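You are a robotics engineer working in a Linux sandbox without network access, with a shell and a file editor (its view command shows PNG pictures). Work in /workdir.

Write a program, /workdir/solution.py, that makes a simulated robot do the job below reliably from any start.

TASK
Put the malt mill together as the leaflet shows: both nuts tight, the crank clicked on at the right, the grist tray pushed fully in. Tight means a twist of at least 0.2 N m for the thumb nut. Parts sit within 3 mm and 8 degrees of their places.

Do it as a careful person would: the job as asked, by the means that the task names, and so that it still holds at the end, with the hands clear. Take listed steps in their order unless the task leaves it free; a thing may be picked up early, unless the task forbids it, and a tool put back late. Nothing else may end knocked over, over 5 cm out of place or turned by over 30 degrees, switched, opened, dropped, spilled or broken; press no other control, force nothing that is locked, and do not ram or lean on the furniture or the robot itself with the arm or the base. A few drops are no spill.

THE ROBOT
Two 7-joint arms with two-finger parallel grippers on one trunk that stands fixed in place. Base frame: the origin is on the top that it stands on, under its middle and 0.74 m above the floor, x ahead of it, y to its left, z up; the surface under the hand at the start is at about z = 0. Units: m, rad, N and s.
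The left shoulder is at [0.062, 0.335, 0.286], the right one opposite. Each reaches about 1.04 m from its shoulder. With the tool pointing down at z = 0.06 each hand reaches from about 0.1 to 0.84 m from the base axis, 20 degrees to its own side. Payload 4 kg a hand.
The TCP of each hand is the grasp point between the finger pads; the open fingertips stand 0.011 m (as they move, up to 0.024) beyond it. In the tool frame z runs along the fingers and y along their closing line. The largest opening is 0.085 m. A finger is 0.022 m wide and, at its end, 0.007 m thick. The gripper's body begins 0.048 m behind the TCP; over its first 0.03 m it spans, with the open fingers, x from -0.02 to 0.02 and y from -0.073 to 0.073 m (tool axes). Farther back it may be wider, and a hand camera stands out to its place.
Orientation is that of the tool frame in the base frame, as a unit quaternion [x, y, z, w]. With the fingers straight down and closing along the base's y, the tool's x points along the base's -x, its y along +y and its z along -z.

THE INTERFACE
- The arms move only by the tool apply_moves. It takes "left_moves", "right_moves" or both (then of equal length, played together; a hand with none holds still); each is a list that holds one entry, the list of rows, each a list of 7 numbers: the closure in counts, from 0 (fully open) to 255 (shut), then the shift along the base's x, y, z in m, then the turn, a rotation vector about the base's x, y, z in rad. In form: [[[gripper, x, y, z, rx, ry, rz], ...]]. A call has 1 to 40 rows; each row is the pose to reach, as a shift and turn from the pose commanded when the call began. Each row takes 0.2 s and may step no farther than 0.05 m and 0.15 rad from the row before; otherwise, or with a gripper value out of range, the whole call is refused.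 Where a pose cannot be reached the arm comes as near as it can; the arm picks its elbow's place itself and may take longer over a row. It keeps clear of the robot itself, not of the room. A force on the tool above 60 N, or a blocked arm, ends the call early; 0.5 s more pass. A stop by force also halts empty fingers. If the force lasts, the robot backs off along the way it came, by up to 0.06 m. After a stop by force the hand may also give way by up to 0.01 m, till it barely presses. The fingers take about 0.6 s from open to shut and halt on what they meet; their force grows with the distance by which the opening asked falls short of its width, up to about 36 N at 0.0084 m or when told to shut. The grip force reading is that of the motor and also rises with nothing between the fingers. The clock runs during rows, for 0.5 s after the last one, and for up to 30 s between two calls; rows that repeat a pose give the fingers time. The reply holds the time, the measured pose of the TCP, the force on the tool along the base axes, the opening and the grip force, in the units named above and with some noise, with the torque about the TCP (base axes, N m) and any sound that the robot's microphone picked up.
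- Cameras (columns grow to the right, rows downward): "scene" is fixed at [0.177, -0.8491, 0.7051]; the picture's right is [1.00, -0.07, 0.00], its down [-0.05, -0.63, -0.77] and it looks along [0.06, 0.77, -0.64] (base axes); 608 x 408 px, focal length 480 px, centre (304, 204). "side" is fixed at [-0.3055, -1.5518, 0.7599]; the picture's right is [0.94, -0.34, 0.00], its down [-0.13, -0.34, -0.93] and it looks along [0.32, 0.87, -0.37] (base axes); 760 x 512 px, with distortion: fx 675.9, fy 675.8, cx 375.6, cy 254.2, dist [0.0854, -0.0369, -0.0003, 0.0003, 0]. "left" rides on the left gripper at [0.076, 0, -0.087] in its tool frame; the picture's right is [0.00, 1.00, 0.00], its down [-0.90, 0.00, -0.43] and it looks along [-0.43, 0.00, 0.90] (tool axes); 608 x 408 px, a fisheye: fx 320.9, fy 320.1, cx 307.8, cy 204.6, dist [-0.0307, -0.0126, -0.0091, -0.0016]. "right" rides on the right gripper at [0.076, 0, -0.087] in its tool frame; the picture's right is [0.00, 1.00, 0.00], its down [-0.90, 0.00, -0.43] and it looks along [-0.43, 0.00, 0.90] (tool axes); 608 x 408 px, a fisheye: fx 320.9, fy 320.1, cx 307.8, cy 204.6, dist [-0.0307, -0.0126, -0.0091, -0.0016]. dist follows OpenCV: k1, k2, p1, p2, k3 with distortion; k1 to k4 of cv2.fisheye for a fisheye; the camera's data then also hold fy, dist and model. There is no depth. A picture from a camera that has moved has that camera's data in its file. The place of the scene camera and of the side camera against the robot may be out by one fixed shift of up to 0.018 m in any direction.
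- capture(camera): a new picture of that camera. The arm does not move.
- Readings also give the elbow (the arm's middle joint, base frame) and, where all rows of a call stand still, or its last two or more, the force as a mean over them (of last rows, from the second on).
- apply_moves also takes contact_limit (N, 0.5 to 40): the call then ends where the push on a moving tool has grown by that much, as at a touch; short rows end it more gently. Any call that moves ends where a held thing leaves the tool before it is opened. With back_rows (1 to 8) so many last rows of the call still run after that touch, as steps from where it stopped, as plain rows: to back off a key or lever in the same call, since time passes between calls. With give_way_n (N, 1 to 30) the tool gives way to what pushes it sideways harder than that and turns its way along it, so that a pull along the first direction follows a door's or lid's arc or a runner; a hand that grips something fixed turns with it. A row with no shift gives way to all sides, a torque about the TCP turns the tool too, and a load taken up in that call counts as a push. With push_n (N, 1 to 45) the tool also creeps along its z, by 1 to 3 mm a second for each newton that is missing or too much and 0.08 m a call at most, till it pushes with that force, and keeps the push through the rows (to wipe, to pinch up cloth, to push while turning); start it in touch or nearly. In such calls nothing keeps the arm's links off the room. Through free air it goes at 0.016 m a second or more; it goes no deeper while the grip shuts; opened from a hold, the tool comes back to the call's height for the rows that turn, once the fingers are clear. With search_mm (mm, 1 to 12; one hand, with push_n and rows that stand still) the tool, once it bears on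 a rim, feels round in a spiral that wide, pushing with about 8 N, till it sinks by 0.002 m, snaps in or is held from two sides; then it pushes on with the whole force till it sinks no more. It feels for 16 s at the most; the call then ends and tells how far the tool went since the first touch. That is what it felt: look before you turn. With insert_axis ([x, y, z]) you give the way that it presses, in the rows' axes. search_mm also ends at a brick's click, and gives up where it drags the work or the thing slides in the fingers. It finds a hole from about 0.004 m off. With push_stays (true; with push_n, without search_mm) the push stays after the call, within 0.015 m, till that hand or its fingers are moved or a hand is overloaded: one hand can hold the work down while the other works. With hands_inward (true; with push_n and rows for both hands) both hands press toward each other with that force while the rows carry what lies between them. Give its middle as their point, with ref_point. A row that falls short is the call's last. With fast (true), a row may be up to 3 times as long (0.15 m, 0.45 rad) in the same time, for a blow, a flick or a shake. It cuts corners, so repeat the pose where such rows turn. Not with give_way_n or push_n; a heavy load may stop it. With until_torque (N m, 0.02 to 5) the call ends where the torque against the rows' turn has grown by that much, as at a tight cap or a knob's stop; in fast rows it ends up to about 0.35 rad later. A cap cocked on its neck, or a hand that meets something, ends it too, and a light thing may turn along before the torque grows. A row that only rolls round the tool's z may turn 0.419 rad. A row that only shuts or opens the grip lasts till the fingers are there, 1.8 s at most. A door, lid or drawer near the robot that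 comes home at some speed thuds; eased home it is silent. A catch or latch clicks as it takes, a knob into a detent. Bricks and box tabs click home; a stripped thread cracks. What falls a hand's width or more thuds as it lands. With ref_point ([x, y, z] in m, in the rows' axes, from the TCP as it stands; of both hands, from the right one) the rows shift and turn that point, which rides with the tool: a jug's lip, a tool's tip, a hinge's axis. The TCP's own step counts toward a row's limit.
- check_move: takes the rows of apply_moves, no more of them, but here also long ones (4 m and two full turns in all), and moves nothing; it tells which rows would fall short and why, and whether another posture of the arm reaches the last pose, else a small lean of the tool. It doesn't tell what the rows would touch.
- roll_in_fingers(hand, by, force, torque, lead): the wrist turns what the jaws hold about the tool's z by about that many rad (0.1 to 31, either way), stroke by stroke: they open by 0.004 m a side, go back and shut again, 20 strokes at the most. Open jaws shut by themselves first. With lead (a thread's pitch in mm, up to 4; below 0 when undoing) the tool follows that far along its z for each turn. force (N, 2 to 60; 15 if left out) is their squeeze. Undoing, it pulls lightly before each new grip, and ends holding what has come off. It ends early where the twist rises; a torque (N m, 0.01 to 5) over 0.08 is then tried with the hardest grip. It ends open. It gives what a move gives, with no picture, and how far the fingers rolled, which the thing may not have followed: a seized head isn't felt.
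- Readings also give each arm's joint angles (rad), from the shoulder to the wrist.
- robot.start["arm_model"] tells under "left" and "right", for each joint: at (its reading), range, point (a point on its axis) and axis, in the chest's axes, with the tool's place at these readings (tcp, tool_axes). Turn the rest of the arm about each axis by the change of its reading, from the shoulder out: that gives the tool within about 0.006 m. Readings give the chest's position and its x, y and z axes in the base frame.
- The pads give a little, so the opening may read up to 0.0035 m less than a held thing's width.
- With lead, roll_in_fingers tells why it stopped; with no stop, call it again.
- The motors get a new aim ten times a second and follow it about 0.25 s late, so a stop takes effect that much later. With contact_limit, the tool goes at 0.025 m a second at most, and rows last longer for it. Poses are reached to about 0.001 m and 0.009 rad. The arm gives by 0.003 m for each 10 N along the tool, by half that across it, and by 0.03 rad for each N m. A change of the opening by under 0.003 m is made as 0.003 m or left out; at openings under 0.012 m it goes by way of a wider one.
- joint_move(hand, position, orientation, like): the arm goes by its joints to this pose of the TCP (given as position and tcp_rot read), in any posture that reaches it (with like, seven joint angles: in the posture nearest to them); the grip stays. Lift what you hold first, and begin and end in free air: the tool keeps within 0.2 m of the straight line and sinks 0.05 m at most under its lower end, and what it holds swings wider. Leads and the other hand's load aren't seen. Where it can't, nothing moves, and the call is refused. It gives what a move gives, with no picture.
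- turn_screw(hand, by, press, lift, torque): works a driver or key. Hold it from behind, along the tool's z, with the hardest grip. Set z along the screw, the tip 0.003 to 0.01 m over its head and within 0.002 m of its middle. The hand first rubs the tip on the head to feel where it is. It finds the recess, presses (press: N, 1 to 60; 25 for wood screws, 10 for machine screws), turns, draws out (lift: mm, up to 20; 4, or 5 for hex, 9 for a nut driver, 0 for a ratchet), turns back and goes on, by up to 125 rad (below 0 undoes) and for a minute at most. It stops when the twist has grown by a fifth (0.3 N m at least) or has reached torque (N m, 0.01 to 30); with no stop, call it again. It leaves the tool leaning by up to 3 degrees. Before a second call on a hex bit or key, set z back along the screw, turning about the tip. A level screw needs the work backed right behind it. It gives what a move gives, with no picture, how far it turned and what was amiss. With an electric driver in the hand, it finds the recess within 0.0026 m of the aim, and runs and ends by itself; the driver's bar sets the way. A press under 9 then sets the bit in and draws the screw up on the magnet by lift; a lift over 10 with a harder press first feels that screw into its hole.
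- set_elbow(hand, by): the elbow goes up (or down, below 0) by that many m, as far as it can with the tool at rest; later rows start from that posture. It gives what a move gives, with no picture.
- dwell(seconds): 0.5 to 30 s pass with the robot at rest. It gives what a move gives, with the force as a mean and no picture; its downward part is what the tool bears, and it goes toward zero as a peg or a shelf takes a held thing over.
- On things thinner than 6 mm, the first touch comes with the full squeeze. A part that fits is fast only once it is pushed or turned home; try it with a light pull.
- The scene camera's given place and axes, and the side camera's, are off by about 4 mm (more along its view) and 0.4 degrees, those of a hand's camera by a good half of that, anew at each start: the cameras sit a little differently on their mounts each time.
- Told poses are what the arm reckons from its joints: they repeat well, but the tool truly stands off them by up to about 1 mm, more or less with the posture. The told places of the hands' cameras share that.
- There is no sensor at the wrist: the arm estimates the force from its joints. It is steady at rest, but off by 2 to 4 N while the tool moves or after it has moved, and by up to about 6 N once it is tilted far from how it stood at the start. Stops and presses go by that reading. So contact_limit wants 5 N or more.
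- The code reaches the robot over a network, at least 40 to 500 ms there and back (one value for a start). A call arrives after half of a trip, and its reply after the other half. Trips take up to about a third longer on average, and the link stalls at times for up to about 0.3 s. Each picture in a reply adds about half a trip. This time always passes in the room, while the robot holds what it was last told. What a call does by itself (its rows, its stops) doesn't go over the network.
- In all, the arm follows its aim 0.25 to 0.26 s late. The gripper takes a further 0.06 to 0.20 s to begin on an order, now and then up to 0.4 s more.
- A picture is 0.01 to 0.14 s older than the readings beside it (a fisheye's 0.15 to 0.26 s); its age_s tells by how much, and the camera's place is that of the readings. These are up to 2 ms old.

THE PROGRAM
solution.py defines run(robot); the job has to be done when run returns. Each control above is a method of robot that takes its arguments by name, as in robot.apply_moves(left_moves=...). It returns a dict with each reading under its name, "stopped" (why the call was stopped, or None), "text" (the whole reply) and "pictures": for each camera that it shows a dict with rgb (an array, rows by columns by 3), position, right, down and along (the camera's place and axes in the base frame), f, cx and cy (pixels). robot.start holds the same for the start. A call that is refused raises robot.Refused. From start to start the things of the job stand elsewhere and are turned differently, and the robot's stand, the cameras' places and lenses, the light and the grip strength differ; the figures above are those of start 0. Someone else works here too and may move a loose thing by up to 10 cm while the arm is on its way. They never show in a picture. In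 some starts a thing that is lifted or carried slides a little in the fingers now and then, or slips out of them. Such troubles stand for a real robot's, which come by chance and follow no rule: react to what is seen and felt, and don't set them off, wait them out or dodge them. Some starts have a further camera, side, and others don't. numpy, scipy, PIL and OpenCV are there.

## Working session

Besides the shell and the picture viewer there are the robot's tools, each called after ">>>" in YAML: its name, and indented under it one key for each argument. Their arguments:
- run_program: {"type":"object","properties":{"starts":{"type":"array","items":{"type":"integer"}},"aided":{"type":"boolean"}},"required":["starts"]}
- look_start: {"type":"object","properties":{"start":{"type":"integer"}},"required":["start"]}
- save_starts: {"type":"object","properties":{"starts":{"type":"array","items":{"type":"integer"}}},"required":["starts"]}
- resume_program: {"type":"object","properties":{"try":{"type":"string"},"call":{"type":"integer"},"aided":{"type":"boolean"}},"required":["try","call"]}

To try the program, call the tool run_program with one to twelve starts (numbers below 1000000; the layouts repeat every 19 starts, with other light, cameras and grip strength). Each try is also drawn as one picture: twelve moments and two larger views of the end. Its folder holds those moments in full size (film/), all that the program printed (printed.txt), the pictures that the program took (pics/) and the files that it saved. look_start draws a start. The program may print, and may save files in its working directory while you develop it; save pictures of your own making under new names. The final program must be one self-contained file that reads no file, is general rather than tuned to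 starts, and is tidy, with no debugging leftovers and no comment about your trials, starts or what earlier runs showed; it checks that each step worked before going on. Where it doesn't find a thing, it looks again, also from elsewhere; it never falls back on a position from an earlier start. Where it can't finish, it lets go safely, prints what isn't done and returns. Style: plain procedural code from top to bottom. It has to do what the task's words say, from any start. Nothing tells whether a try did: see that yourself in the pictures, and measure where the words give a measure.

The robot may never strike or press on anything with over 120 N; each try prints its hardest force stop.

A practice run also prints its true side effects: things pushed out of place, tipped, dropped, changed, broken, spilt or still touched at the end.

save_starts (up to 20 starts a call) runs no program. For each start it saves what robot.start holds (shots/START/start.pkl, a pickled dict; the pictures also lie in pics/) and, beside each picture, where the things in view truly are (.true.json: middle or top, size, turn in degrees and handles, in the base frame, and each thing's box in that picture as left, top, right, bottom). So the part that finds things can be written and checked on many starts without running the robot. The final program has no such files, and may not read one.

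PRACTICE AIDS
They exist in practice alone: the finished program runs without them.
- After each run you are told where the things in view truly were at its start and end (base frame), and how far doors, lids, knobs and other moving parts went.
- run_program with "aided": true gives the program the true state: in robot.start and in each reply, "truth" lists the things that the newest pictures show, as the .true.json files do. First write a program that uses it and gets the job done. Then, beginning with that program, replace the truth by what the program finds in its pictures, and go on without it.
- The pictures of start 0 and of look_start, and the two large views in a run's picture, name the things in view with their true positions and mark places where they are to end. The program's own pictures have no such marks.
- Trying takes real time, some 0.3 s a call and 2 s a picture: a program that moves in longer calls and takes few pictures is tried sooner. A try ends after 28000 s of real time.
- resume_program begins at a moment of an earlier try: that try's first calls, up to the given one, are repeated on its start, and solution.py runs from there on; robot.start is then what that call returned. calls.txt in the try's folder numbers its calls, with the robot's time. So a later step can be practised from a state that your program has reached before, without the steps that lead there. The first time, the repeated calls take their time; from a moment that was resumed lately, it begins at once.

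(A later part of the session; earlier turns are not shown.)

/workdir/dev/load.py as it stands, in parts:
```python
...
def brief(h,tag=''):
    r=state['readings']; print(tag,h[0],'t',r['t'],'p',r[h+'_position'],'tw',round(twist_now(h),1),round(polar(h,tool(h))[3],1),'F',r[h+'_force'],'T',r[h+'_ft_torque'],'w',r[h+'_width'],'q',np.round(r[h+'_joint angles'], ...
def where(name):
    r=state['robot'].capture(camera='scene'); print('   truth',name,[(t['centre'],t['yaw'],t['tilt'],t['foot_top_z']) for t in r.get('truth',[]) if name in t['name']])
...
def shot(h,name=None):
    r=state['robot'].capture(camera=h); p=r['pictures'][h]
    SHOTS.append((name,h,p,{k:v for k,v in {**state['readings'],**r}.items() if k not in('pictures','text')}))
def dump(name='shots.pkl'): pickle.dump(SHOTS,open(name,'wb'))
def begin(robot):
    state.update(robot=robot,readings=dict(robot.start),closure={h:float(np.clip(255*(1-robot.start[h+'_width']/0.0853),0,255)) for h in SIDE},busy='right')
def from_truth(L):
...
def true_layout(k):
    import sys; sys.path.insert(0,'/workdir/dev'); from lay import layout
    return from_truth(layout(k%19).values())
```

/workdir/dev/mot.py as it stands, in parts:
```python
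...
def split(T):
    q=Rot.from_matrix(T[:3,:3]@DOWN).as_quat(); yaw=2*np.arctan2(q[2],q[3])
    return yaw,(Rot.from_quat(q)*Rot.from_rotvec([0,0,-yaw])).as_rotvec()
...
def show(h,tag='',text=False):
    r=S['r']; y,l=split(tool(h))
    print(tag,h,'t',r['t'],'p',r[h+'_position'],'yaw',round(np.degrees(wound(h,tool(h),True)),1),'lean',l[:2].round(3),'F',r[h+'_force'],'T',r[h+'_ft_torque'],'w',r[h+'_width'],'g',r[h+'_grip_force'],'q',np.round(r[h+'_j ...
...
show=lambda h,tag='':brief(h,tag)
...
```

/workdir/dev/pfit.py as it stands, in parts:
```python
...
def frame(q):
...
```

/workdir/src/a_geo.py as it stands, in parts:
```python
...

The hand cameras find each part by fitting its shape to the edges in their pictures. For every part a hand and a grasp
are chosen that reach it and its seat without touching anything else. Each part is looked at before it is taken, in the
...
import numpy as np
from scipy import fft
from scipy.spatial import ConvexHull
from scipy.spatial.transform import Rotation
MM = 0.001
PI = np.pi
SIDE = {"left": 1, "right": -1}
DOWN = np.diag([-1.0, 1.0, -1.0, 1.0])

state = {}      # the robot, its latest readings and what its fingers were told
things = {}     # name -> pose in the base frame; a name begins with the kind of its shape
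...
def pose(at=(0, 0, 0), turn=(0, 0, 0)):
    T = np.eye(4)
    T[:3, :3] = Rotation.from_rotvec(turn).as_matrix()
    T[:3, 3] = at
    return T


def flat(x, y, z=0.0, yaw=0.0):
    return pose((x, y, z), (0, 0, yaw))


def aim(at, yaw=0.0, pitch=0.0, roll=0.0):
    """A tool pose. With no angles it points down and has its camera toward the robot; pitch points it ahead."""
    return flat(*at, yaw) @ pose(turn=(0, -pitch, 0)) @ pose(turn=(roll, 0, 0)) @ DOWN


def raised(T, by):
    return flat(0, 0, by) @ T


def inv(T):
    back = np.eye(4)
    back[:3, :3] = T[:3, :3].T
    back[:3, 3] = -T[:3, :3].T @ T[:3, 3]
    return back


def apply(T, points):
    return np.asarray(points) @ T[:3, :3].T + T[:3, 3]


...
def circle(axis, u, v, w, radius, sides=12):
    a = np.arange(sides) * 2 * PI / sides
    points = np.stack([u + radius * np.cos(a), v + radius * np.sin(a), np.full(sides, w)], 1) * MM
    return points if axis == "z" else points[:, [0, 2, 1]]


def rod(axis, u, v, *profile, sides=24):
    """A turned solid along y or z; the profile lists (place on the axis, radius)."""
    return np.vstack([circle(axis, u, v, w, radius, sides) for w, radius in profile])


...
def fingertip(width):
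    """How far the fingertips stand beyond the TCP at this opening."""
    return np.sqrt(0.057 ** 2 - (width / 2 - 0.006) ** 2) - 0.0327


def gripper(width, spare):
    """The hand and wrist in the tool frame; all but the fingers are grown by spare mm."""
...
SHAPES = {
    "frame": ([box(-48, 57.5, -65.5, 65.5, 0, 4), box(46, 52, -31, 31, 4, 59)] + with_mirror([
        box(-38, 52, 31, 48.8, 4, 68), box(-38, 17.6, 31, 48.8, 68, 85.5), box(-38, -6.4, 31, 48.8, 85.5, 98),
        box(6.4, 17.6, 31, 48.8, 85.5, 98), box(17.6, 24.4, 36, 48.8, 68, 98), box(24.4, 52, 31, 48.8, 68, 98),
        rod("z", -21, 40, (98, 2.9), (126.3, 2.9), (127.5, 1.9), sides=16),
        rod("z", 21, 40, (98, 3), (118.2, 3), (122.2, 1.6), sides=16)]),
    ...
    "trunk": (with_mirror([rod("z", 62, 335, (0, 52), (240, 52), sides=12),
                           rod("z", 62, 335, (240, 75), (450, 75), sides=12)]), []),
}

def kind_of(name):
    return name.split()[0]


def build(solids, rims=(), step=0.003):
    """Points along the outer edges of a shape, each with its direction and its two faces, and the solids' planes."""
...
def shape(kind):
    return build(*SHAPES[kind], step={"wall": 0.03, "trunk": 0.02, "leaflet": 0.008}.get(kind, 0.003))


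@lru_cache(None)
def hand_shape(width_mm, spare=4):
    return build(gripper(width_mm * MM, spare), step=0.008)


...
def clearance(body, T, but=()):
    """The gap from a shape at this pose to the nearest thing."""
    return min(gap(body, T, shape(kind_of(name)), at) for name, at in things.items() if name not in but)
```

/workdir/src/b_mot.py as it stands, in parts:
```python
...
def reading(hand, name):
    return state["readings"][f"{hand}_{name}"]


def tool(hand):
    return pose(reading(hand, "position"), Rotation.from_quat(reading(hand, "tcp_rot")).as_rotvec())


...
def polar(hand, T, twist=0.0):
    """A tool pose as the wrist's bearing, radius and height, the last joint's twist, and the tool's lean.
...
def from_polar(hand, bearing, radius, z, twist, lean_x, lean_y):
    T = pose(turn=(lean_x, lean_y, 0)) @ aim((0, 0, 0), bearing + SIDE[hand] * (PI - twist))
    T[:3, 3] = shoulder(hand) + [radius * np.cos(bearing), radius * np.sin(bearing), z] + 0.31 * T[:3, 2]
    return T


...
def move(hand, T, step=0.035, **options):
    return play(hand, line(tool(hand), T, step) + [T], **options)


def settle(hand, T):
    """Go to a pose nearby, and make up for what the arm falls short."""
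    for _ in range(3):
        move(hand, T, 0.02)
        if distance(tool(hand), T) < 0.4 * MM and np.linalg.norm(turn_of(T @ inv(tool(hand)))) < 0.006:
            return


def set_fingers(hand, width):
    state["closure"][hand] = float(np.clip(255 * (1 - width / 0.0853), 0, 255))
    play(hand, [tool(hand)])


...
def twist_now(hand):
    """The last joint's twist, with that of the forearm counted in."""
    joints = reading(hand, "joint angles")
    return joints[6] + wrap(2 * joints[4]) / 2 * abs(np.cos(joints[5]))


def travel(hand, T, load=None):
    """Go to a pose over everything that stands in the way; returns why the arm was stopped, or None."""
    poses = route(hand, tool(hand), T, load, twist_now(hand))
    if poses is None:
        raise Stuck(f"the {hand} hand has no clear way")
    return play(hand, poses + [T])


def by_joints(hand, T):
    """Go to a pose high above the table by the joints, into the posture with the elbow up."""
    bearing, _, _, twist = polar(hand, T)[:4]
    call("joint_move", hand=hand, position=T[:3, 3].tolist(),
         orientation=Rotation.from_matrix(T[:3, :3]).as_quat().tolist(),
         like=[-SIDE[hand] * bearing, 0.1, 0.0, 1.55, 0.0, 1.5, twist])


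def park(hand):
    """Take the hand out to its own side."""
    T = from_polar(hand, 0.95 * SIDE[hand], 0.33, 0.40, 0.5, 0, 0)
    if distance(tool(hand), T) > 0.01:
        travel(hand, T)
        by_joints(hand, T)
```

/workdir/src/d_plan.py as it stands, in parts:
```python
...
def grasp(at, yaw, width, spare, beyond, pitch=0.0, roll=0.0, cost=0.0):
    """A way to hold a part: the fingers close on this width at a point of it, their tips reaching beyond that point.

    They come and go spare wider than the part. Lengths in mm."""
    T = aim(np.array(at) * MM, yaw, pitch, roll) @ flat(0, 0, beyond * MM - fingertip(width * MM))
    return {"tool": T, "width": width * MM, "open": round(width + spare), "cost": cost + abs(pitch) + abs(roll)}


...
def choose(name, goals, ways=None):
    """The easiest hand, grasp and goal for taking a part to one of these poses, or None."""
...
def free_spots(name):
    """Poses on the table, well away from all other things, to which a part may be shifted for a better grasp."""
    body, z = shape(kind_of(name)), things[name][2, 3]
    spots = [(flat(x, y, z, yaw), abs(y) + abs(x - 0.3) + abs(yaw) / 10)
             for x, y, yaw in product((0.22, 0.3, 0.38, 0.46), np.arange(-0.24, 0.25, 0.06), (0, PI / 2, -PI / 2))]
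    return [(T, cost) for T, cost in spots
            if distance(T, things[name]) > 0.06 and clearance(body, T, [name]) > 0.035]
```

```bash
cd /workdir; cat > solution.py <<'E'
exec(open('/workdir/dev/load.py').read())
def txt(): print('   >>',' | '.join(l for l in state['readings']['text'].split('\n') if not l.startswith(('t:','left','right_','chest','right joints','stops so'))))
def take(name,h,way):
    G=things[name]@way['tool']
    print(travel(h,raised(G,0.05))); set_fingers(h,way['open']*MM); shot(h,name+'_hover'); move(h,G,0.02); settle(h,G); brief(h,'at')
    set_fingers(h,0); brief(h,'grip'); move(h,raised(G,0.03),0.015); shot(h,name+'_lift')
def run(robot):
    begin(robot); things.update(true_layout(10)); F=things['frame']=flat(0.3463,-0.0804)
    for n,p in {'roller':(0,0,91.5),'plate':(21,0,68),'cap 1':(0,40,98),'cap 2':(0,-40,98),'nut 1':(-21,40,110),'nut 2':(-21,-40,110),'hopper':(21,0,110),'guard':(21,0,174)}.items(): things[n]=F@flat(*np.array(p)*MM)
    things['crank']=F@pose((0,-0.0545,0.0915),(0,PI/2,0))
    h='right'
    way=grasp((60,-45,0),PI/2,21.4,30,5,0.55)
    G=F@flat(-0.06,-0.0545,0.0315)@way['tool']
    print('clear',clearance(hand_shape(51),G,['crank']))
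    set_fingers(h,0.051)
    travel(h,flat(0,-0.05,0.02)@G); shot(h,'hang'); move(h,G,0.01,contact_limit=10); brief(h,'hang'); set_fingers(h,0.021); brief(h,'hang'); where('crank'); set_fingers(h,0.05); move(h,flat(0,-0.05,0.02)@G); where('crank'); shot(h,'hang2')
    h,way,goal=choose('tray',free_spots('tray')); print(h,way['cost'],goal[:3,3])
    take('tray',h,way); P=goal@way['tool']
    print(travel(h,raised(P,0.015),('tray',way['tool']))); move(h,raised(P,-0.003),0.005,contact_limit=10); brief(h,'down'); set_fingers(h,way['open']*MM); things['tray']=goal; move(h,raised(P,0.05)); where('tray')
    h2,way,goal=choose('tray',[(F@flat(-0.027,0,0.004),0)]); print(h2,way['cost'])
    if h2!=h: park(h)
    h=h2
    take('tray',h,way); P=goal@way['tool']
    pre=flat(-0.08,0,0.0015)@P
    print(travel(h,raised(pre,0.015),('tray',way['tool']))); settle(h,pre); shot(h,'tray_pre'); where('tray')
    move(h,raised(P,0.0015),0.005,contact_limit=10); brief(h,'in'); txt(); where('tray'); move(h,raised(P,-0.001),0.005,contact_limit=10)
    set_fingers(h,0.028); where('tray'); move(h,flat(-0.03,0,0)@tool(h)); set_fingers(h,0.0)
    Q=F@aim((-0.0685-0.011,0,0.016),0,0.2)@flat(0,0,-fingertip(0))
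    print('clear',clearance(hand_shape(0),Q,['tray']))
    move(h,flat(-0.04,0)@Q); shot(h,'tray_push')
    for lim in (10,20):
        move(h,flat(0.008,0)@Q,0.005,contact_limit=lim); brief(h,'push'); txt(); print((tool(h)[:3,3]-Q[:3,3])/MM); where('tray')
    move(h,flat(-0.04,0,0.02)@Q); brief(h,'back'); print((tool(h)[:3,3]-Q[:3,3])/MM); shot(h,'tray_done'); where('tray')
    park(h)
    dump()
E
```

```text
(no output)
```

>>> resume_program:
  try: "011_start10"
  call: 274
  aided: true

```text
start 10: the program ran to its end; ended at 881 s after 63 calls; force stops 0; side effects: none; picture: runs/012_start10/film.png
truly, at the start (base frame, m): fluted roller middle [0.396, -0.341, 0.023], turned 180.0 degrees; crush plate middle [0.215, -0.21, 0.032], turned -90.0 degrees; bearing cap middle [0.234, 0.322, 0.006], turned -8.0 degrees; bearing cap middle [0.284, -0.031, 0.006], turned 163.0 degrees; hopper middle [0.362, 0.167, 0.042], turned -106.0 degrees; finger guard middle [0.187, 0.09, 0.014], turned -93.0 degrees; grist tray middle [0.525, -0.379, 0.02], turned 172.0 degrees; thumb nut middle [0.403, 0.023, 0.007], turned 149.0 degrees; thumb nut middle [0.207, -0.079, 0.007], turned -155.0 degrees; crank middle [0.286, -0.314, 0.011], turned -39.0 degrees; leaflet middle [0.563, -0.045, 0.133], turned -95.0 degrees; drilled pipe middle [0.342, -0.544, 0.017], turned -90.0 degrees
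truly, at the end (base frame, m): fluted roller middle [0.347, -0.09, 0.092], turned 180.0 degrees; crush plate middle [0.368, -0.08, 0.096], turned -90.0 degrees; bearing cap middle [0.347, -0.04, 0.104], turned -90.0 degrees; bearing cap middle [0.347, -0.121, 0.104], turned -90.0 degrees; hopper middle [0.367, -0.08, 0.152], turned -90.0 degrees; finger guard middle [0.367, -0.081, 0.188], turned -90.0 degrees; grist tray middle [0.335, -0.081, 0.024], turned -90.0 degrees; thumb nut middle [0.326, -0.04, 0.117], turned -142.0 degrees; thumb nut middle [0.326, -0.12, 0.117], turned -177.0 degrees; crank middle [0.347, -0.167, 0.062], turned 2.0 degrees; stop end middle [0.22, -0.595, 0.019], turned -90.0 degrees; stop end middle [0.22, -0.645, 0.019], turned -90.0 degrees; stop end middle [0.22, -0.545, 0.019], turned -90.0 degrees; drilled pipe middle [0.342, -0.594, 0.017], turned -90.0 degrees; drilled pipe middle [0.342, -0.644, 0.017], turned -90.0 degrees; drilled pipe middle [0.342, -0.544, 0.017], turned -90.0 degrees
 -0.5  0.2 -1.1]  {}
hang r t 787.6 p [0.3467, -0.1892, 0.0476] tw -1.5 -1.5 F [-0.4, -1.0, 0.1] T [0.16, -0.32, 0.02] w 0.0219 q [-0.6  0.8 -0.7  2.4 -0.5  0.2 -1.1]  {}
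   truth crank [([0.347, -0.167, 0.062], 2.0, 90, [0.021, 0.103])]
   truth crank [([0.347, -0.167, 0.062], 2.0, 90, [0.021, 0.103])]
right 0.0 [0.3  0.06 0.  ]
None
at r t 802.2 p [0.5309, -0.3326, 0.039] tw -1.7 -1.7 F [-0.2, -0.3, 0.2] T [0.11, -0.22, 0.04] w 0.0275 q [-0.   0.7 -0.   1.8  0.   0.6 -1.7]  {}
grip r t 803.5 p [0.5309, -0.3328, 0.0388] tw -1.7 -1.7 F [0.1, 0.3, 0.5] T [0.02, -0.18, 0.06] w 0.008 q [-0.   0.7 -0.   1.8  0.   0.6 -1.7]  {}
None
down r t 815.8 p [0.2424, 0.0605, 0.0387] tw -1.2 -1.1 F [0.0, 0.1, 5.2] T [-0.04, -0.33, 0.14] w 0.008 q [ 0.9  0.7 -0.4  1.9  0.4  0.6 -1.5]  {}
   truth tray [([0.289, 0.06, 0.02], -90.0, 0, [0.0, 0.04])]
right 0.0
None
at r t 833.8 p [0.2417, 0.06, 0.0386] tw 1.6 2.0 F [0.3, 0.1, 0.0] T [0.1, -0.13, -0.02] w 0.0281 q [ 0.5  1.  -1.1  1.9  1.1  1.   1. ]  {}
grip r t 835.1 p [0.2418, 0.06, 0.0384] tw 1.6 2.0 F [0.3, 0.2, 0.0] T [0.08, -0.12, -0.01] w 0.008 q [ 0.5  1.  -1.1  1.9  1.1  1.   1. ]  {}
None
   truth tray [([0.228, -0.08, 0.026], -90.0, 0, [0.006, 0.046])]
in r t 851.7 p [0.2616, -0.0805, 0.0438] tw 1.9 2.2 F [-1.1, 0.5, -0.3] T [-0.08, -0.4, 0.11] w 0.008 q [ 0.2  0.9 -1.1  2.2  1.2  0.8  1.1]  {}
   >> 
   truth tray [([0.308, -0.08, 0.026], -90.0, 0, [0.006, 0.046])]
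   truth tray [([0.308, -0.08, 0.024], -90.0, 0, [0.004, 0.044])]
clear 0.009849398926393263
push r t 862.5 p [0.2625, -0.0799, 0.0397] tw 1.7 2.1 F [-2.4, 0.5, 0.0] T [0.09, -0.36, 0.01] w 0.0 q [ 0.4  0.8 -1.   2.3  1.4  0.8  0.7] stopped in row 12 (right hand): the force on the tool changed by as much as was asked; the {}
   >> stopped in row 12 (right hand): the force on the tool changed by as much as was asked; the commanded pose now lies on the row's line, as far along as the tool got
[0.4648 0.5    0.1947]
   truth tray [([0.335, -0.081, 0.024], -90.0, 0, [0.004, 0.044])]
push r t 864.6 p [0.2633, -0.0796, 0.0399] tw 1.7 2.1 F [-15.6, -0.2, 2.6] T [0.12, -0.14, 0.04] w 0.0 q [ 0.4  0.8 -1.   2.3  1.4  0.8  0.7]  {}
   >> 
[1.2648 0.8    0.3947]
   truth tray [([0.336, -0.081, 0.024], -90.0, 0, [0.004, 0.044])]
back r t 866.7 p [0.229, -0.081, 0.0591] tw 1.5 1.9 F [0.2, 1.3, -0.3] T [0.03, -0.23, -0.13] w 0.0 q [ 0.5  0.7 -1.   2.4  1.3  0.8  0.6]  {}
[-33.0352  -0.6     19.5947]
   truth tray [([0.335, -0.081, 0.024], -90.0, 0, [0.004, 0.044])]
```

```bash
cd /workdir; python3 - <<'E'
import pickle,cv2,numpy as np
A={}
for r in ['005','006','008','009','010','011','012']:
    for s in pickle.load(open(f'runs/{r}_start10/shots.pkl','rb')): A[r+s[0]]=s
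pickle.dump(A,open('dev/stage.pkl','wb'))
names=['005roller_pre','006plate_pre','006cap2_pre','008nut2_pre','009hopper_pre','009guard_pre','010crank_pre','012tray_pre','012tray_done']
ims=[cv2.resize(A[n][2]['rgb'][::-1,::-1,::-1],None,fx=0.75,fy=0.75,interpolation=cv2.INTER_AREA) for n in names]
cv2.imwrite('pics/m1.png',np.vstack([np.hstack(ims[i:i+3]) for i in (0,3,6)]))
E
```

```text
(no output)
```

View /workdir/pics/m1.png

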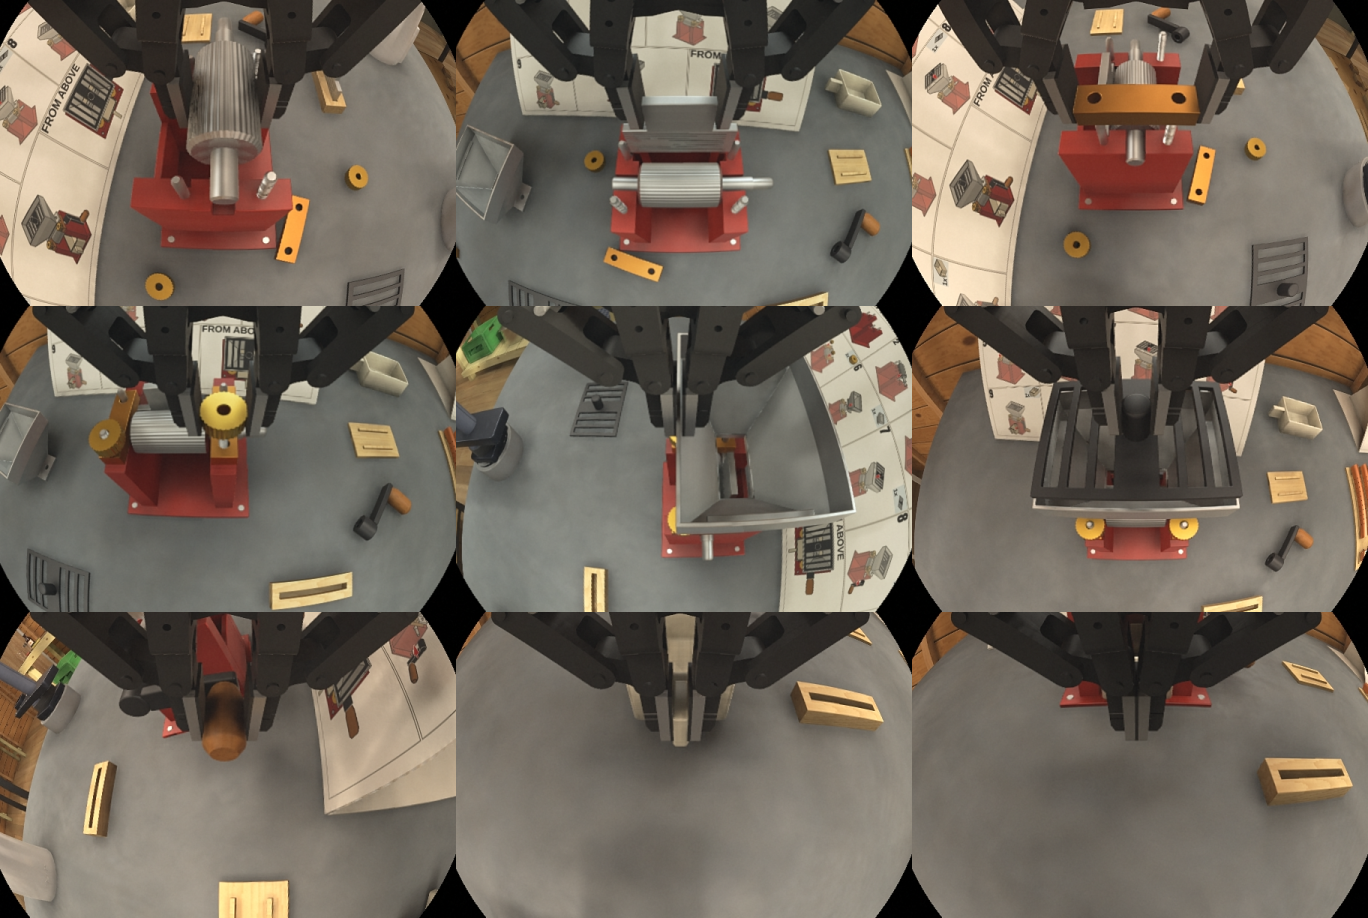

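```bash
cd /workdir; cat > src/c_vis.py <<'E'


# ---------------------------------------------------------------- seeing

def look(hand):
    """A new picture of a hand's camera, with the hand as it stands."""
    view = dict(state["robot"].capture(camera=hand)["pictures"][hand])
    axes = Rotation.from_matrix(np.stack([view["right"], view["down"], view["along"]], 1))
    view.update(hand=hand, told=pose(view["position"], axes.as_rotvec()), tool=tool(hand),
                width=round(reading(hand, "width") / MM))
    view["image"] = cv2.GaussianBlur(view["rgb"].astype(np.float32), (0, 0), 0.6)
    return view


def camera(view):
    return view["told"] @ state["mount"][view["hand"]]


def project(view, points):
    """Pixels of points in the frame of a fisheye camera."""
    radius = np.hypot(points[..., 0], points[..., 1]) + 1e-12
    angle = np.minimum(np.arctan2(radius, points[..., 2]), 1.3)
    scale = angle * np.polyval([*view["dist"][3::-1], 1.0], angle ** 2) / radius
    return np.stack([view["cx"] + view["f"] * scale * points[..., 0],
                     view["cy"] + view["fy"] * scale * points[..., 1]], -1)


def in_picture(view, pixels):
    height, width = view["rgb"].shape[:2]
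    return (((pixels > 4) & (pixels < [width - 5, height - 5])).all(-1)
            & (np.hypot(pixels[..., 0] - view["cx"], pixels[..., 1] - view["cy"]) < 312))


def hidden(points, eye, planes):
    """Which points have one of these solids between them and the eye."""
    behind = np.zeros(len(points), bool)
    for p in planes:
        height, slope = points @ p[:, :3].T + p[:, 3] + 0.15 * MM, (eye - points) @ p[:, :3].T
        crossing = -height / np.where(abs(slope) < 1e-12, 1e-12, slope)
        behind |= np.where(slope < 0, crossing, 0).max(1).clip(0) < np.where(slope >= 0, crossing, 1).min(1).clip(None, 1)
    return behind


def outline(body, eye):
    """The edge points that a shape shows to an eye at this place in its frame."""
    sight = eye - body["points"]
    grazing = ((sight * body["one"]).sum(1) > 0) != ((sight * body["other"]).sum(1) > 0)
    index = np.flatnonzero(body["sharp"] | grazing)
    return index[~hidden(body["points"][index], eye, body["planes"])]


def in_front(view, name=None):
    """What may hide the named thing in a view, as (shape, pose): the hand's own fingers and the other things."""
    return [(finger_shape(view["width"]), view["tool"])] + [
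        (shape(kind_of(other)), T) for other, T in things.items() if other not in (name, "wall")]


def visible(view, name, T):
    """The edge points of a thing at this pose that the view should show."""
    body, eye = shape(kind_of(name)), camera(view)
    index = outline(body, (inv(T) @ eye)[:3, 3])
    index = index[in_picture(view, project(view, apply(inv(eye) @ T, body["points"][index])))]
    for other, at in in_front(view, name):
        index = index[~hidden(apply(inv(at) @ T, body["points"][index]), (inv(at) @ eye)[:3, 3], other["planes"])]
    return index


def nearest_edges(view, points, along, reach):
    """For points on lines in the camera's frame: the picture's edge within reach pixels, its normal and its weight."""
    pixels = project(view, points)
    tangent = project(view, points + 1e-4 * along) - pixels
    tangent /= np.linalg.norm(tangent, axis=1, keepdims=True) + 1e-12
    normal = tangent[:, ::-1] * [1, -1]
    offsets = np.arange(-reach - 1, reach + 1.01, 0.5)
    profile = 0
    for aside in (-2, 0, 2):
        at = (pixels[:, None] + offsets[:, None] * normal[:, None] + aside * tangent[:, None]).astype(np.float32)
        profile += cv2.remap(view["image"], at[..., 0], at[..., 1], cv2.INTER_CUBIC, borderMode=cv2.BORDER_REPLICATE) / 3
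    slope = np.linalg.norm(profile[:, 2:] - profile[:, :-2], axis=2)
    before, here, after, offsets = slope[:, :-2], slope[:, 1:-1], slope[:, 2:], offsets[2:-2]
    weight = ((here >= before) & (here > after) & (here > 2.5)) * here / (here + 10)
    best = (weight * np.exp(-0.5 * (offsets / (0.6 * reach)) ** 2)).argmax(1)
    before, here, after, weight = (a[np.arange(len(best)), best] for a in (before, here, after, weight))
    shift = offsets[best] + 0.25 * (before - after) / np.minimum(before - 2 * here + after, -1e-6)
    return pixels + np.where(weight > 0, shift, 0)[:, None] * normal, normal, weight


def adjust(name, views, placed, spread, reaches):
    """Tune unknowns, each about spread from 0, till the thing's edges lie on those of the views.

    placed(x, i) gives its pose for view i. Returns x and how well the edges are backed by the pictures (0 to 1)."""
    body, spread = shape(kind_of(name)), np.array(spread)
    x = np.zeros(len(spread))
    for count, reach in enumerate(reaches):
        if count % 2 == 0:
            seen = [visible(view, name, placed(x, i)) for i, view in enumerate(views)]
        misses, slopes, weights = [], [], []
        for i, (view, index) in enumerate(zip(views, seen)):
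            if len(index):
                to_camera = [inv(camera(view)) @ placed(x + dx, i) for dx in np.eye(len(x) + 1, len(x), -1) * 1e-5]
                points = np.array([apply(T, body["points"][index]) for T in to_camera])
                found, normal, weight = nearest_edges(view, points[0], body["along"][index] @ to_camera[0][:3, :3].T, reach)
                miss = ((project(view, points) - found) * normal).sum(-1)
                misses.append(miss[0])
                slopes.append((miss[1:] - miss[0]).T / 1e-5)
                weights.append(weight)
        if sum(map(len, misses)) < 12:
            return x, 0.0
        miss, slope, weight = map(np.concatenate, (misses, slopes, weights))
        step = np.zeros(len(x))
        for _ in range(6):
            trust = weight / (1 + ((miss + slope @ step) / (0.25 * reach)) ** 2)
            step = -np.linalg.solve(slope.T @ (slope * trust[:, None]) + np.diag(spread ** -2),
                                    slope.T @ (trust * miss) + x / spread ** 2)
        x = x + step
    return x, float(np.mean(weight * np.exp(-0.5 * ((miss + slope @ step) / 0.7) ** 2)))


def fit(name, views, T, spread, reaches=(6, 4, 3, 2), axes=None):
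    """The pose near T that fits the views best, and its backing.

    spread tells how far it may shift (m) along and turn (rad) about the given axes, else the base's through T."""
    axes = pose(T[:3, 3]) if axes is None else axes
    free = np.flatnonzero(spread)

    def placed(x, _=0):
        change = np.zeros(6)
        change[free] = x
        return axes @ pose(change[:3], change[3:]) @ inv(axes) @ T

    x, backing = adjust(name, views, placed, np.array(spread)[free], reaches)
    return placed(x), backing


def calibrate(hand, views):
    """Work out from views of the frame how the camera sits on this hand, and where the frame is."""
    def mill(x):
        return things["frame"] @ flat(*x[6:10])

    def placed(x, i):
        told = views[i]["told"]
        eye = pose(x[10 + 3 * i:13 + 3 * i]) @ told @ state["mount"][hand] @ pose(x[:3], x[3:6])
        return camera(views[i]) @ inv(eye) @ mill(x)

    spread = [2 * MM] * 3 + [0.005] * 3 + [5 * MM, 5 * MM, 0.1 * MM, 0.02] + [0.05 * MM] * 3 * len(views)
    x, backing = adjust("frame", views, placed, spread, (9, 6, 4, 3, 2, 2))
    state["mount"][hand] = state["mount"][hand] @ pose(x[:3], x[3:6])
    things["frame"] = mill(x)
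    return backing


def unhidden(view, name):
    """A mask of the pixels that are not taken up by the fingers or by the big things other than the named one."""
    mask = in_picture(view, np.stack(np.indices(view["rgb"].shape[:2])[::-1], -1)).astype(np.uint8)
    big = [(SHAPES[other][0], things[other]) for other in ("frame", "leaflet", "trunk") if other in things and other != name]
    for solids, T in [(gripper(view["width"] * MM, 1)[:5], view["tool"])] + big:
        for solid in solids:
            corners = solid[::len(solid) // 16 + 1]
            points = np.vstack([corners[:, None] * f + corners * (1 - f) for f in (0, 0.25, 0.5)]).reshape(-1, 3)
            pixels = project(view, apply(inv(camera(view)) @ T, points))
            cv2.fillConvexPoly(mask, cv2.convexHull(pixels.astype(np.int32)), 0)
    return mask


def edge_map(views, masks, xs, ys, z):
    """The edges that the views agree on in the plane at this height: their strength times exp(2i their direction)."""
    grid = np.stack([*np.meshgrid(xs, ys, indexing="ij"), np.full((len(xs), len(ys)), z)], -1)
    total, count = 0, 0.4
    for view, mask in zip(views, masks):
        points = apply(inv(camera(view)), grid).astype(np.float32)
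        at = project(view, points).astype(np.float32)
        blur = np.clip(0.4 * CELL * view["f"] / max(camera(view)[2, 3] - z, 0.1), 0.5, 3)
        image = cv2.remap(cv2.GaussianBlur(view["image"], (0, 0), blur), at[..., 0], at[..., 1], cv2.INTER_LINEAR)
        seen = cv2.erode(cv2.remap(mask, at[..., 0], at[..., 1], cv2.INTER_NEAREST), np.ones((3, 3))).astype(np.float32)
        image = np.log(image + 25)
        edges = ((cv2.Sobel(image, -1, 1, 0) - 1j * cv2.Sobel(image, -1, 0, 1)) ** 2).mean(2)
        total, count = total + seen * edges / (abs(edges) + 0.02), count + seen
    total = (total / count).astype(np.complex64)
    return cv2.GaussianBlur(np.stack([total.real, total.imag]).transpose(1, 2, 0).copy(), (0, 0), 0.6)


def candidates(name, rest, views, area, yaws, count):
    """Poses in the area (x from, to, y from, to) at which the thing, lying as rest, matches the views' edges best."""
    body = shape(kind_of(name))
    index = outline(body, apply(inv(rest), (0, 0, 2.0)))
    points, along = apply(rest, body["points"][index]), body["along"][index] @ rest[:3, :3].T
    keep = np.flatnonzero(abs(along[:, 2]) < 0.3)
    keep = np.random.default_rng(0).permutation(keep)[:120]
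    points, direction = points[keep], np.arctan2(along[keep, 1], along[keep, 0])
    rim = int(np.hypot(points[:, 0], points[:, 1]).max() / CELL) + 2
    xs, ys = (np.arange(low - rim * CELL, high + rim * CELL, CELL) for low, high in (area[:2], area[2:]))
    masks = [unhidden(view, name) for view in views]
    levels = (points[:, 2] / 0.007).round()
    maps = {level: edge_map(views, masks, xs, ys, points[levels == level, 2].mean()) for level in set(levels)}
    nx, ny = len(xs) - 2 * rim, len(ys) - 2 * rim
    best, best_yaw = np.full((nx, ny), -1.0, np.float32), np.zeros((nx, ny))
    for yaw in yaws:
        cells = (apply(flat(0, 0, 0, yaw), points)[:, :2] / CELL).round().astype(int) + rim
        score = 0
        for (i, j), level, angle in zip(cells, levels, 2 * (direction + yaw)):
            score += maps[level][i:i + nx, j:j + ny] @ np.float32([np.cos(angle), np.sin(angle)])
        best_yaw[score > best] = yaw
        best = np.maximum(best, score)
    found = []
    for _ in range(count):
        i, j = np.unravel_index(best.argmax(), best.shape)
        found.append((flat(xs[i + rim], ys[j + rim], 0, best_yaw[i, j]) @ rest, best[i, j] / len(points)))
        best[max(0, i - 5):i + 6, max(0, j - 5):j + 6] = -1
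    return found
E
python3 - <<'E'
s=open('/workdir/src/a_geo.py').read()
s=s.replace('from scipy import fft\n','').replace('PI = np.pi\n','PI = np.pi\nCELL = 0.0025\n')
s=s.replace('''def hand_shape(width_mm, spare=4):
    return build(gripper(width_mm * MM, spare), step=0.008)
''','''def hand_shape(width_mm):
    return build(gripper(width_mm * MM, 4), step=0.008)


@lru_cache(None)
def finger_shape(width_mm):
    return build(gripper(width_mm * MM, 1)[:5], step=0.05)
''')
s=s.replace('''rod("z", 62, 335, (240, 75), (450, 75), sides=12)]), []),''','''rod("z", 62, 335, (240, 75), (450, 75), sides=12)])
              + [rod("z", 0, 0, (0, 50), (150, 50), sides=12)], []),''')
open('/workdir/src/a_geo.py','w').write(s)
s=open('/workdir/dev/load.py').read()
s=s.replace("busy='right')","busy='right',mount={h:np.eye(4) for h in SIDE})")
s=s.replace("{k:v for k,v in r.items() if 'sound' in k or 'hear' in k}","r.pop('heard','')")
s+='''
def pack(views): return [{k:v for k,v in w.items() if k!='image'} for w in views]
def unpack(views):
    for v in views: v['image']=cv2.GaussianBlur(v['rgb'].astype(np.float32),(0,0),0.6)
    return views
def draw(view,items,scale=2,gamma=1.0):
    im=cv2.resize(view['rgb'][:,:,::-1],None,fx=scale,fy=scale,interpolation=cv2.INTER_CUBIC)
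    im=(255*(im/255.)**gamma).astype(np.uint8)
    for name,T in items:
        i=visible(view,name,T)
        for u,v in (project(view,apply(inv(camera(view))@T,shape(kind_of(name))['points'][i]))+0.5)*scale-0.5:
            cv2.circle(im,(int(u*16),int(v*16)),14,(0,255,0),-1,cv2.LINE_AA,4)
    return im[::-1,::-1].copy()
def start_no():
    import os; return int(os.getcwd().split('start')[-1])
'''
open('/workdir/dev/load.py','w').write(s)
import pickle,numpy as np
for k in range(19):
    d=pickle.load(open(f'/workdir/shots/{k}/start.pkl','rb')); print(k,d['left_position'],d['right_position'],d['left_joint angles'][6],d['right_joint angles'][6],end=' | ' if k%2==0 else '\n')
E
cat > solution.py <<'E'
exec(open('/workdir/dev/load.py').read())
def run(robot):
    begin(robot); L=true_layout(start_no()); things['trunk']=np.eye(4); V=[]; t0=time.time()
    for h in ('right','left'):
        b,r,z,tw=polar(h,tool(h),twist_now(h))[:4]
        move(h,from_polar(h,b,min(r,0.36),0.42,tw,0,0))
        if h=='right': by_joints(h,from_polar(h,0.95*SIDE[h],0.33,0.40,0.5,0,0))
    for h,s in SIDE.items():
        if 'frame' in things: things.pop('frame'); things.pop('leaflet')
        for i,(x,y) in enumerate(((0.34,0.34),(0.42,0.15),(0.25,-0.03))):
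            T=aim((x,y*s,0.36),s*PI/2)
            if i==0: by_joints(h,raised(T,0.02))
            move(h,T); V.append(look(h)); brief(h,'survey')
        things['frame']=L['frame']; things['leaflet']=L['leaflet']
        for yaw in (0,2.1,4.2):
            T=things['frame']@flat(0,0,0,s*yaw)@aim((0.014,0,0.175)); print(travel(h,T)); V.append(look(h)); brief(h,'cal')
        park(h); brief(h,'park')
    pickle.dump(pack(V),open('views.pkl','wb')); print('real',time.time()-t0)
E
```

```text
0 [0.4552, 0.0665, 0.3718] [0.3699, -0.2737, 0.3769] 2.471 2.393 | 1 [0.4826, 0.2495, 0.3307] [0.3622, -0.1025, 0.3984] 2.683 2.492
2 [0.4244, 0.1771, 0.339] [0.4357, -0.1449, 0.331] 2.618 2.475 | 3 [0.4131, 0.2021, 0.3553] [0.4532, -0.0799, 0.2969] 2.7 2.464
4 [0.4275, 0.3353, 0.3816] [0.4496, -0.0996, 0.3084] -2.909 2.423 | 5 [0.4832, 0.248, 0.2972] [0.4384, -0.1386, 0.3311] 2.662 2.456
6 [0.3671, 0.0793, 0.343] [0.374, -0.267, 0.3749] 2.396 2.353 | 7 [0.4121, 0.2043, 0.3446] [0.3622, -0.1018, 0.3832] 2.728 2.433
8 [0.4309, 0.1594, 0.3624] [0.4009, -0.2249, 0.3724] 2.494 2.499 | 9 [0.4561, 0.0585, 0.3739] [0.4682, -0.2754, 0.3219] 2.456 2.454
10 [0.36, 0.1083, 0.3782] [0.465, -0.2813, 0.3349] 2.438 2.456 | 11 [0.539, 0.0675, 0.3143] [0.4584, -0.292, 0.2977] 2.48 2.485
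12 [0.3461, 0.1467, 0.402] [0.4447, -0.1155, 0.3299] 2.543 2.487 | 13 [0.3464, 0.1474, 0.3986] [0.4763, -0.2616, 0.3354] 2.543 2.416
14 [0.3359, 0.17, 0.3743] [0.4309, -0.16, 0.3685] 2.62 2.545 | 15 [0.4826, 0.2494, 0.3349] [0.434, -0.1524, 0.2944] 2.651 2.464
16 [0.4372, 0.1427, 0.3235] [0.414, -0.2001, 0.3889] 2.454 2.588 | 17 [0.3615, 0.1034, 0.3587] [0.4136, -0.2004, 0.3609] 2.433 2.419
18 [0.5429, 0.0266, 0.3234] [0.3816, -0.3871, 0.3169] 2.496 2.4 | 
```

>>> run_program:
  starts: [10]

```text
start 10: the program ran to its end; ended at 77 s after 33 calls; force stops 0; side effects: none; picture: runs/013_start10/film.png
truly, at the start (base frame, m): fluted roller middle [0.396, -0.341, 0.023], turned 180.0 degrees; crush plate middle [0.215, -0.21, 0.032], turned -90.0 degrees; bearing cap middle [0.234, 0.322, 0.006], turned -8.0 degrees; bearing cap middle [0.284, -0.031, 0.006], turned 163.0 degrees; hopper middle [0.362, 0.167, 0.042], turned -106.0 degrees; finger guard middle [0.187, 0.09, 0.014], turned -93.0 degrees; grist tray middle [0.525, -0.379, 0.02], turned 172.0 degrees; thumb nut middle [0.403, 0.023, 0.007], turned 149.0 degrees; thumb nut middle [0.207, -0.079, 0.007], turned -155.0 degrees; crank middle [0.286, -0.314, 0.011], turned -39.0 degrees; leaflet middle [0.563, -0.045, 0.133], turned -95.0 degrees; drilled pipe middle [0.342, -0.544, 0.017], turned -90.0 degrees
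truly, at the end (base frame, m): fluted roller middle [0.396, -0.341, 0.023], turned 180.0 degrees; crush plate middle [0.215, -0.21, 0.032], turned -90.0 degrees; bearing cap middle [0.234, 0.322, 0.006], turned -8.0 degrees; bearing cap middle [0.284, -0.031, 0.006], turned 163.0 degrees; hopper middle [0.362, 0.167, 0.042], turned -106.0 degrees; finger guard middle [0.187, 0.09, 0.014], turned -93.0 degrees; grist tray middle [0.525, -0.379, 0.02], turned 172.0 degrees; thumb nut middle [0.403, 0.023, 0.007], turned 149.0 degrees; thumb nut middle [0.207, -0.079, 0.007], turned -155.0 degrees; crank middle [0.286, -0.314, 0.011], turned -39.0 degrees; stop end middle [0.22, -0.595, 0.019], turned -90.0 degrees; stop end middle [0.22, -0.645, 0.019], turned -90.0 degrees; stop end middle [0.22, -0.545, 0.019], turned -90.0 degrees; drilled pipe middle [0.342, -0.594, 0.017], turned -90.0 degrees; drilled pipe middle [0.342, -0.644, 0.017], turned -90.0 degrees; drilled pipe middle [0.342, -0.544, 0.017], turned -90.0 degrees
survey l t 14.2 p [0.3393, 0.3396, 0.36] tw 1.6 1.6 F [-0.3, -0.2, -3.2] T [-0.02, 0.07, 0.07] w 0.0852 q [-0.1 -0.1 -0.   1.8 -0.   1.5  1.6]  
survey l t 17.1 p [0.4198, 0.1489, 0.3603] tw 1.1 1.1 F [0.6, -0.1, -0.5] T [0.05, 0.11, -0.02] w 0.0852 q [ 0.3  0.2 -0.2  1.4  0.1  1.5  1.1]  
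survey l t 20.2 p [0.2499, -0.0289, 0.3597] tw 0.4 0.5 F [0.7, 0.0, -0.8] T [0.05, 0.11, 0.1] w 0.0852 q [ 0.8  0.3 -0.4  1.4  0.1  1.5  0.4]  
None
cal l t 24.4 p [0.3611, -0.0812, 0.1748] tw 2.0 2.2 F [-0.9, -1.1, 0.0] T [0.09, -0.07, 0.03] w 0.0852 q [ 0.5  0.7 -0.7  1.5  0.5  1.2  1.8]  
None
cal l t 29.2 p [0.3389, -0.0679, 0.1755] tw 0.0 0.1 F [1.2, -0.2, -0.2] T [0.1, 0.16, 0.11] w 0.0852 q [ 0.8  0.5 -0.2  1.6  0.1  1.  -0. ]  
None
cal l t 34.2 p [0.3381, -0.0932, 0.1748] tw -2.0 -2.1 F [1.0, -1.2, -1.9] T [0.22, 0.35, 0.03] w 0.0852 q [ 1.2  0.6  0.4  1.5 -0.2  1.1 -1.8]  
park l t 43.9 p [0.2536, 0.6034, 0.3754] tw 0.5 0.5 F [-0.2, 0.9, -2.2] T [-0.02, 0.1, 0.03] w 0.0852 q [-0.9  0.1  0.   1.6  0.   1.5  0.5]  
survey r t 49.1 p [0.3393, -0.3399, 0.3595] tw 1.6 1.6 F [-0.1, 1.2, 1.7] T [-0.09, -0.2, 0.27] w 0.0852 q [-0.1 -0.1 -0.1  1.8 -0.   1.5  1.6]  
survey r t 52.0 p [0.4209, -0.1501, 0.3599] tw 1.1 1.1 F [-1.6, -0.5, 0.8] T [0.03, -0.52, 0.08] w 0.0852 q [ 0.3  0.2 -0.2  1.4  0.   1.5  1.1]  
survey r t 55.1 p [0.2491, 0.0298, 0.3602] tw 0.4 0.5 F [0.9, 0.1, 0.5] T [0.09, -0.16, 0.06] w 0.0852 q [ 0.8  0.3 -0.4  1.4  0.1  1.5  0.4]  
None
cal r t 59.2 p [0.36, -0.0808, 0.1753] tw 2.3 2.4 F [-0.3, 0.2, 0.8] T [0.0, -0.19, 0.11] w 0.0852 q [ 0.2  0.4 -0.6  1.9  0.3  0.9  2.1]  
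None
cal r t 64.1 p [0.3395, -0.0922, 0.175] tw 0.3 0.3 F [0.7, 0.8, -0.5] T [0.07, -0.03, 0.03] w 0.0852 q [ 0.6  0.3 -0.2  2.   0.1  0.9  0.3]  
None
cal r t 69.0 p [0.3391, -0.0689, 0.1748] tw -1.7 -1.8 F [-1.1, 0.3, -0.8] T [0.03, -0.22, 0.09] w 0.0852 q [ 1.   0.3  0.3  1.9 -0.1  0.9 -1.7]  
park r t 77.4 p [0.2534, -0.6034, 0.3761] tw 0.5 0.5 F [-1.0, 0.4, 0.3] T [0.04, -0.34, 0.06] w 0.0852 q [-0.9  0.   0.1  1.6 -0.   1.5  0.5]  
real 38.76730966567993
```

```bash
cd /workdir; sed -i "s/; brief(h,'survey')//; s/print(travel(h,T))/travel(h,T)/; s/; brief(h,'cal')//; s/; brief(h,'park')//" solution.py; cat > dev/t2.py <<'E'
exec(open('/workdir/dev/load.py').read())
import sys
V=unpack(pickle.load(open('/workdir/runs/013_start10/views.pkl','rb')))
ims=[cv2.resize(v['rgb'][::-1,::-1,::-1],None,fx=0.7,fy=0.7,interpolation=cv2.INTER_AREA) for v in V]
cv2.imwrite('/workdir/pics/m1.png',np.vstack([np.hstack(ims[i:i+3]) for i in (0,6,9)]))
E
python3 dev/t2.py
```

```text
(no output)
```

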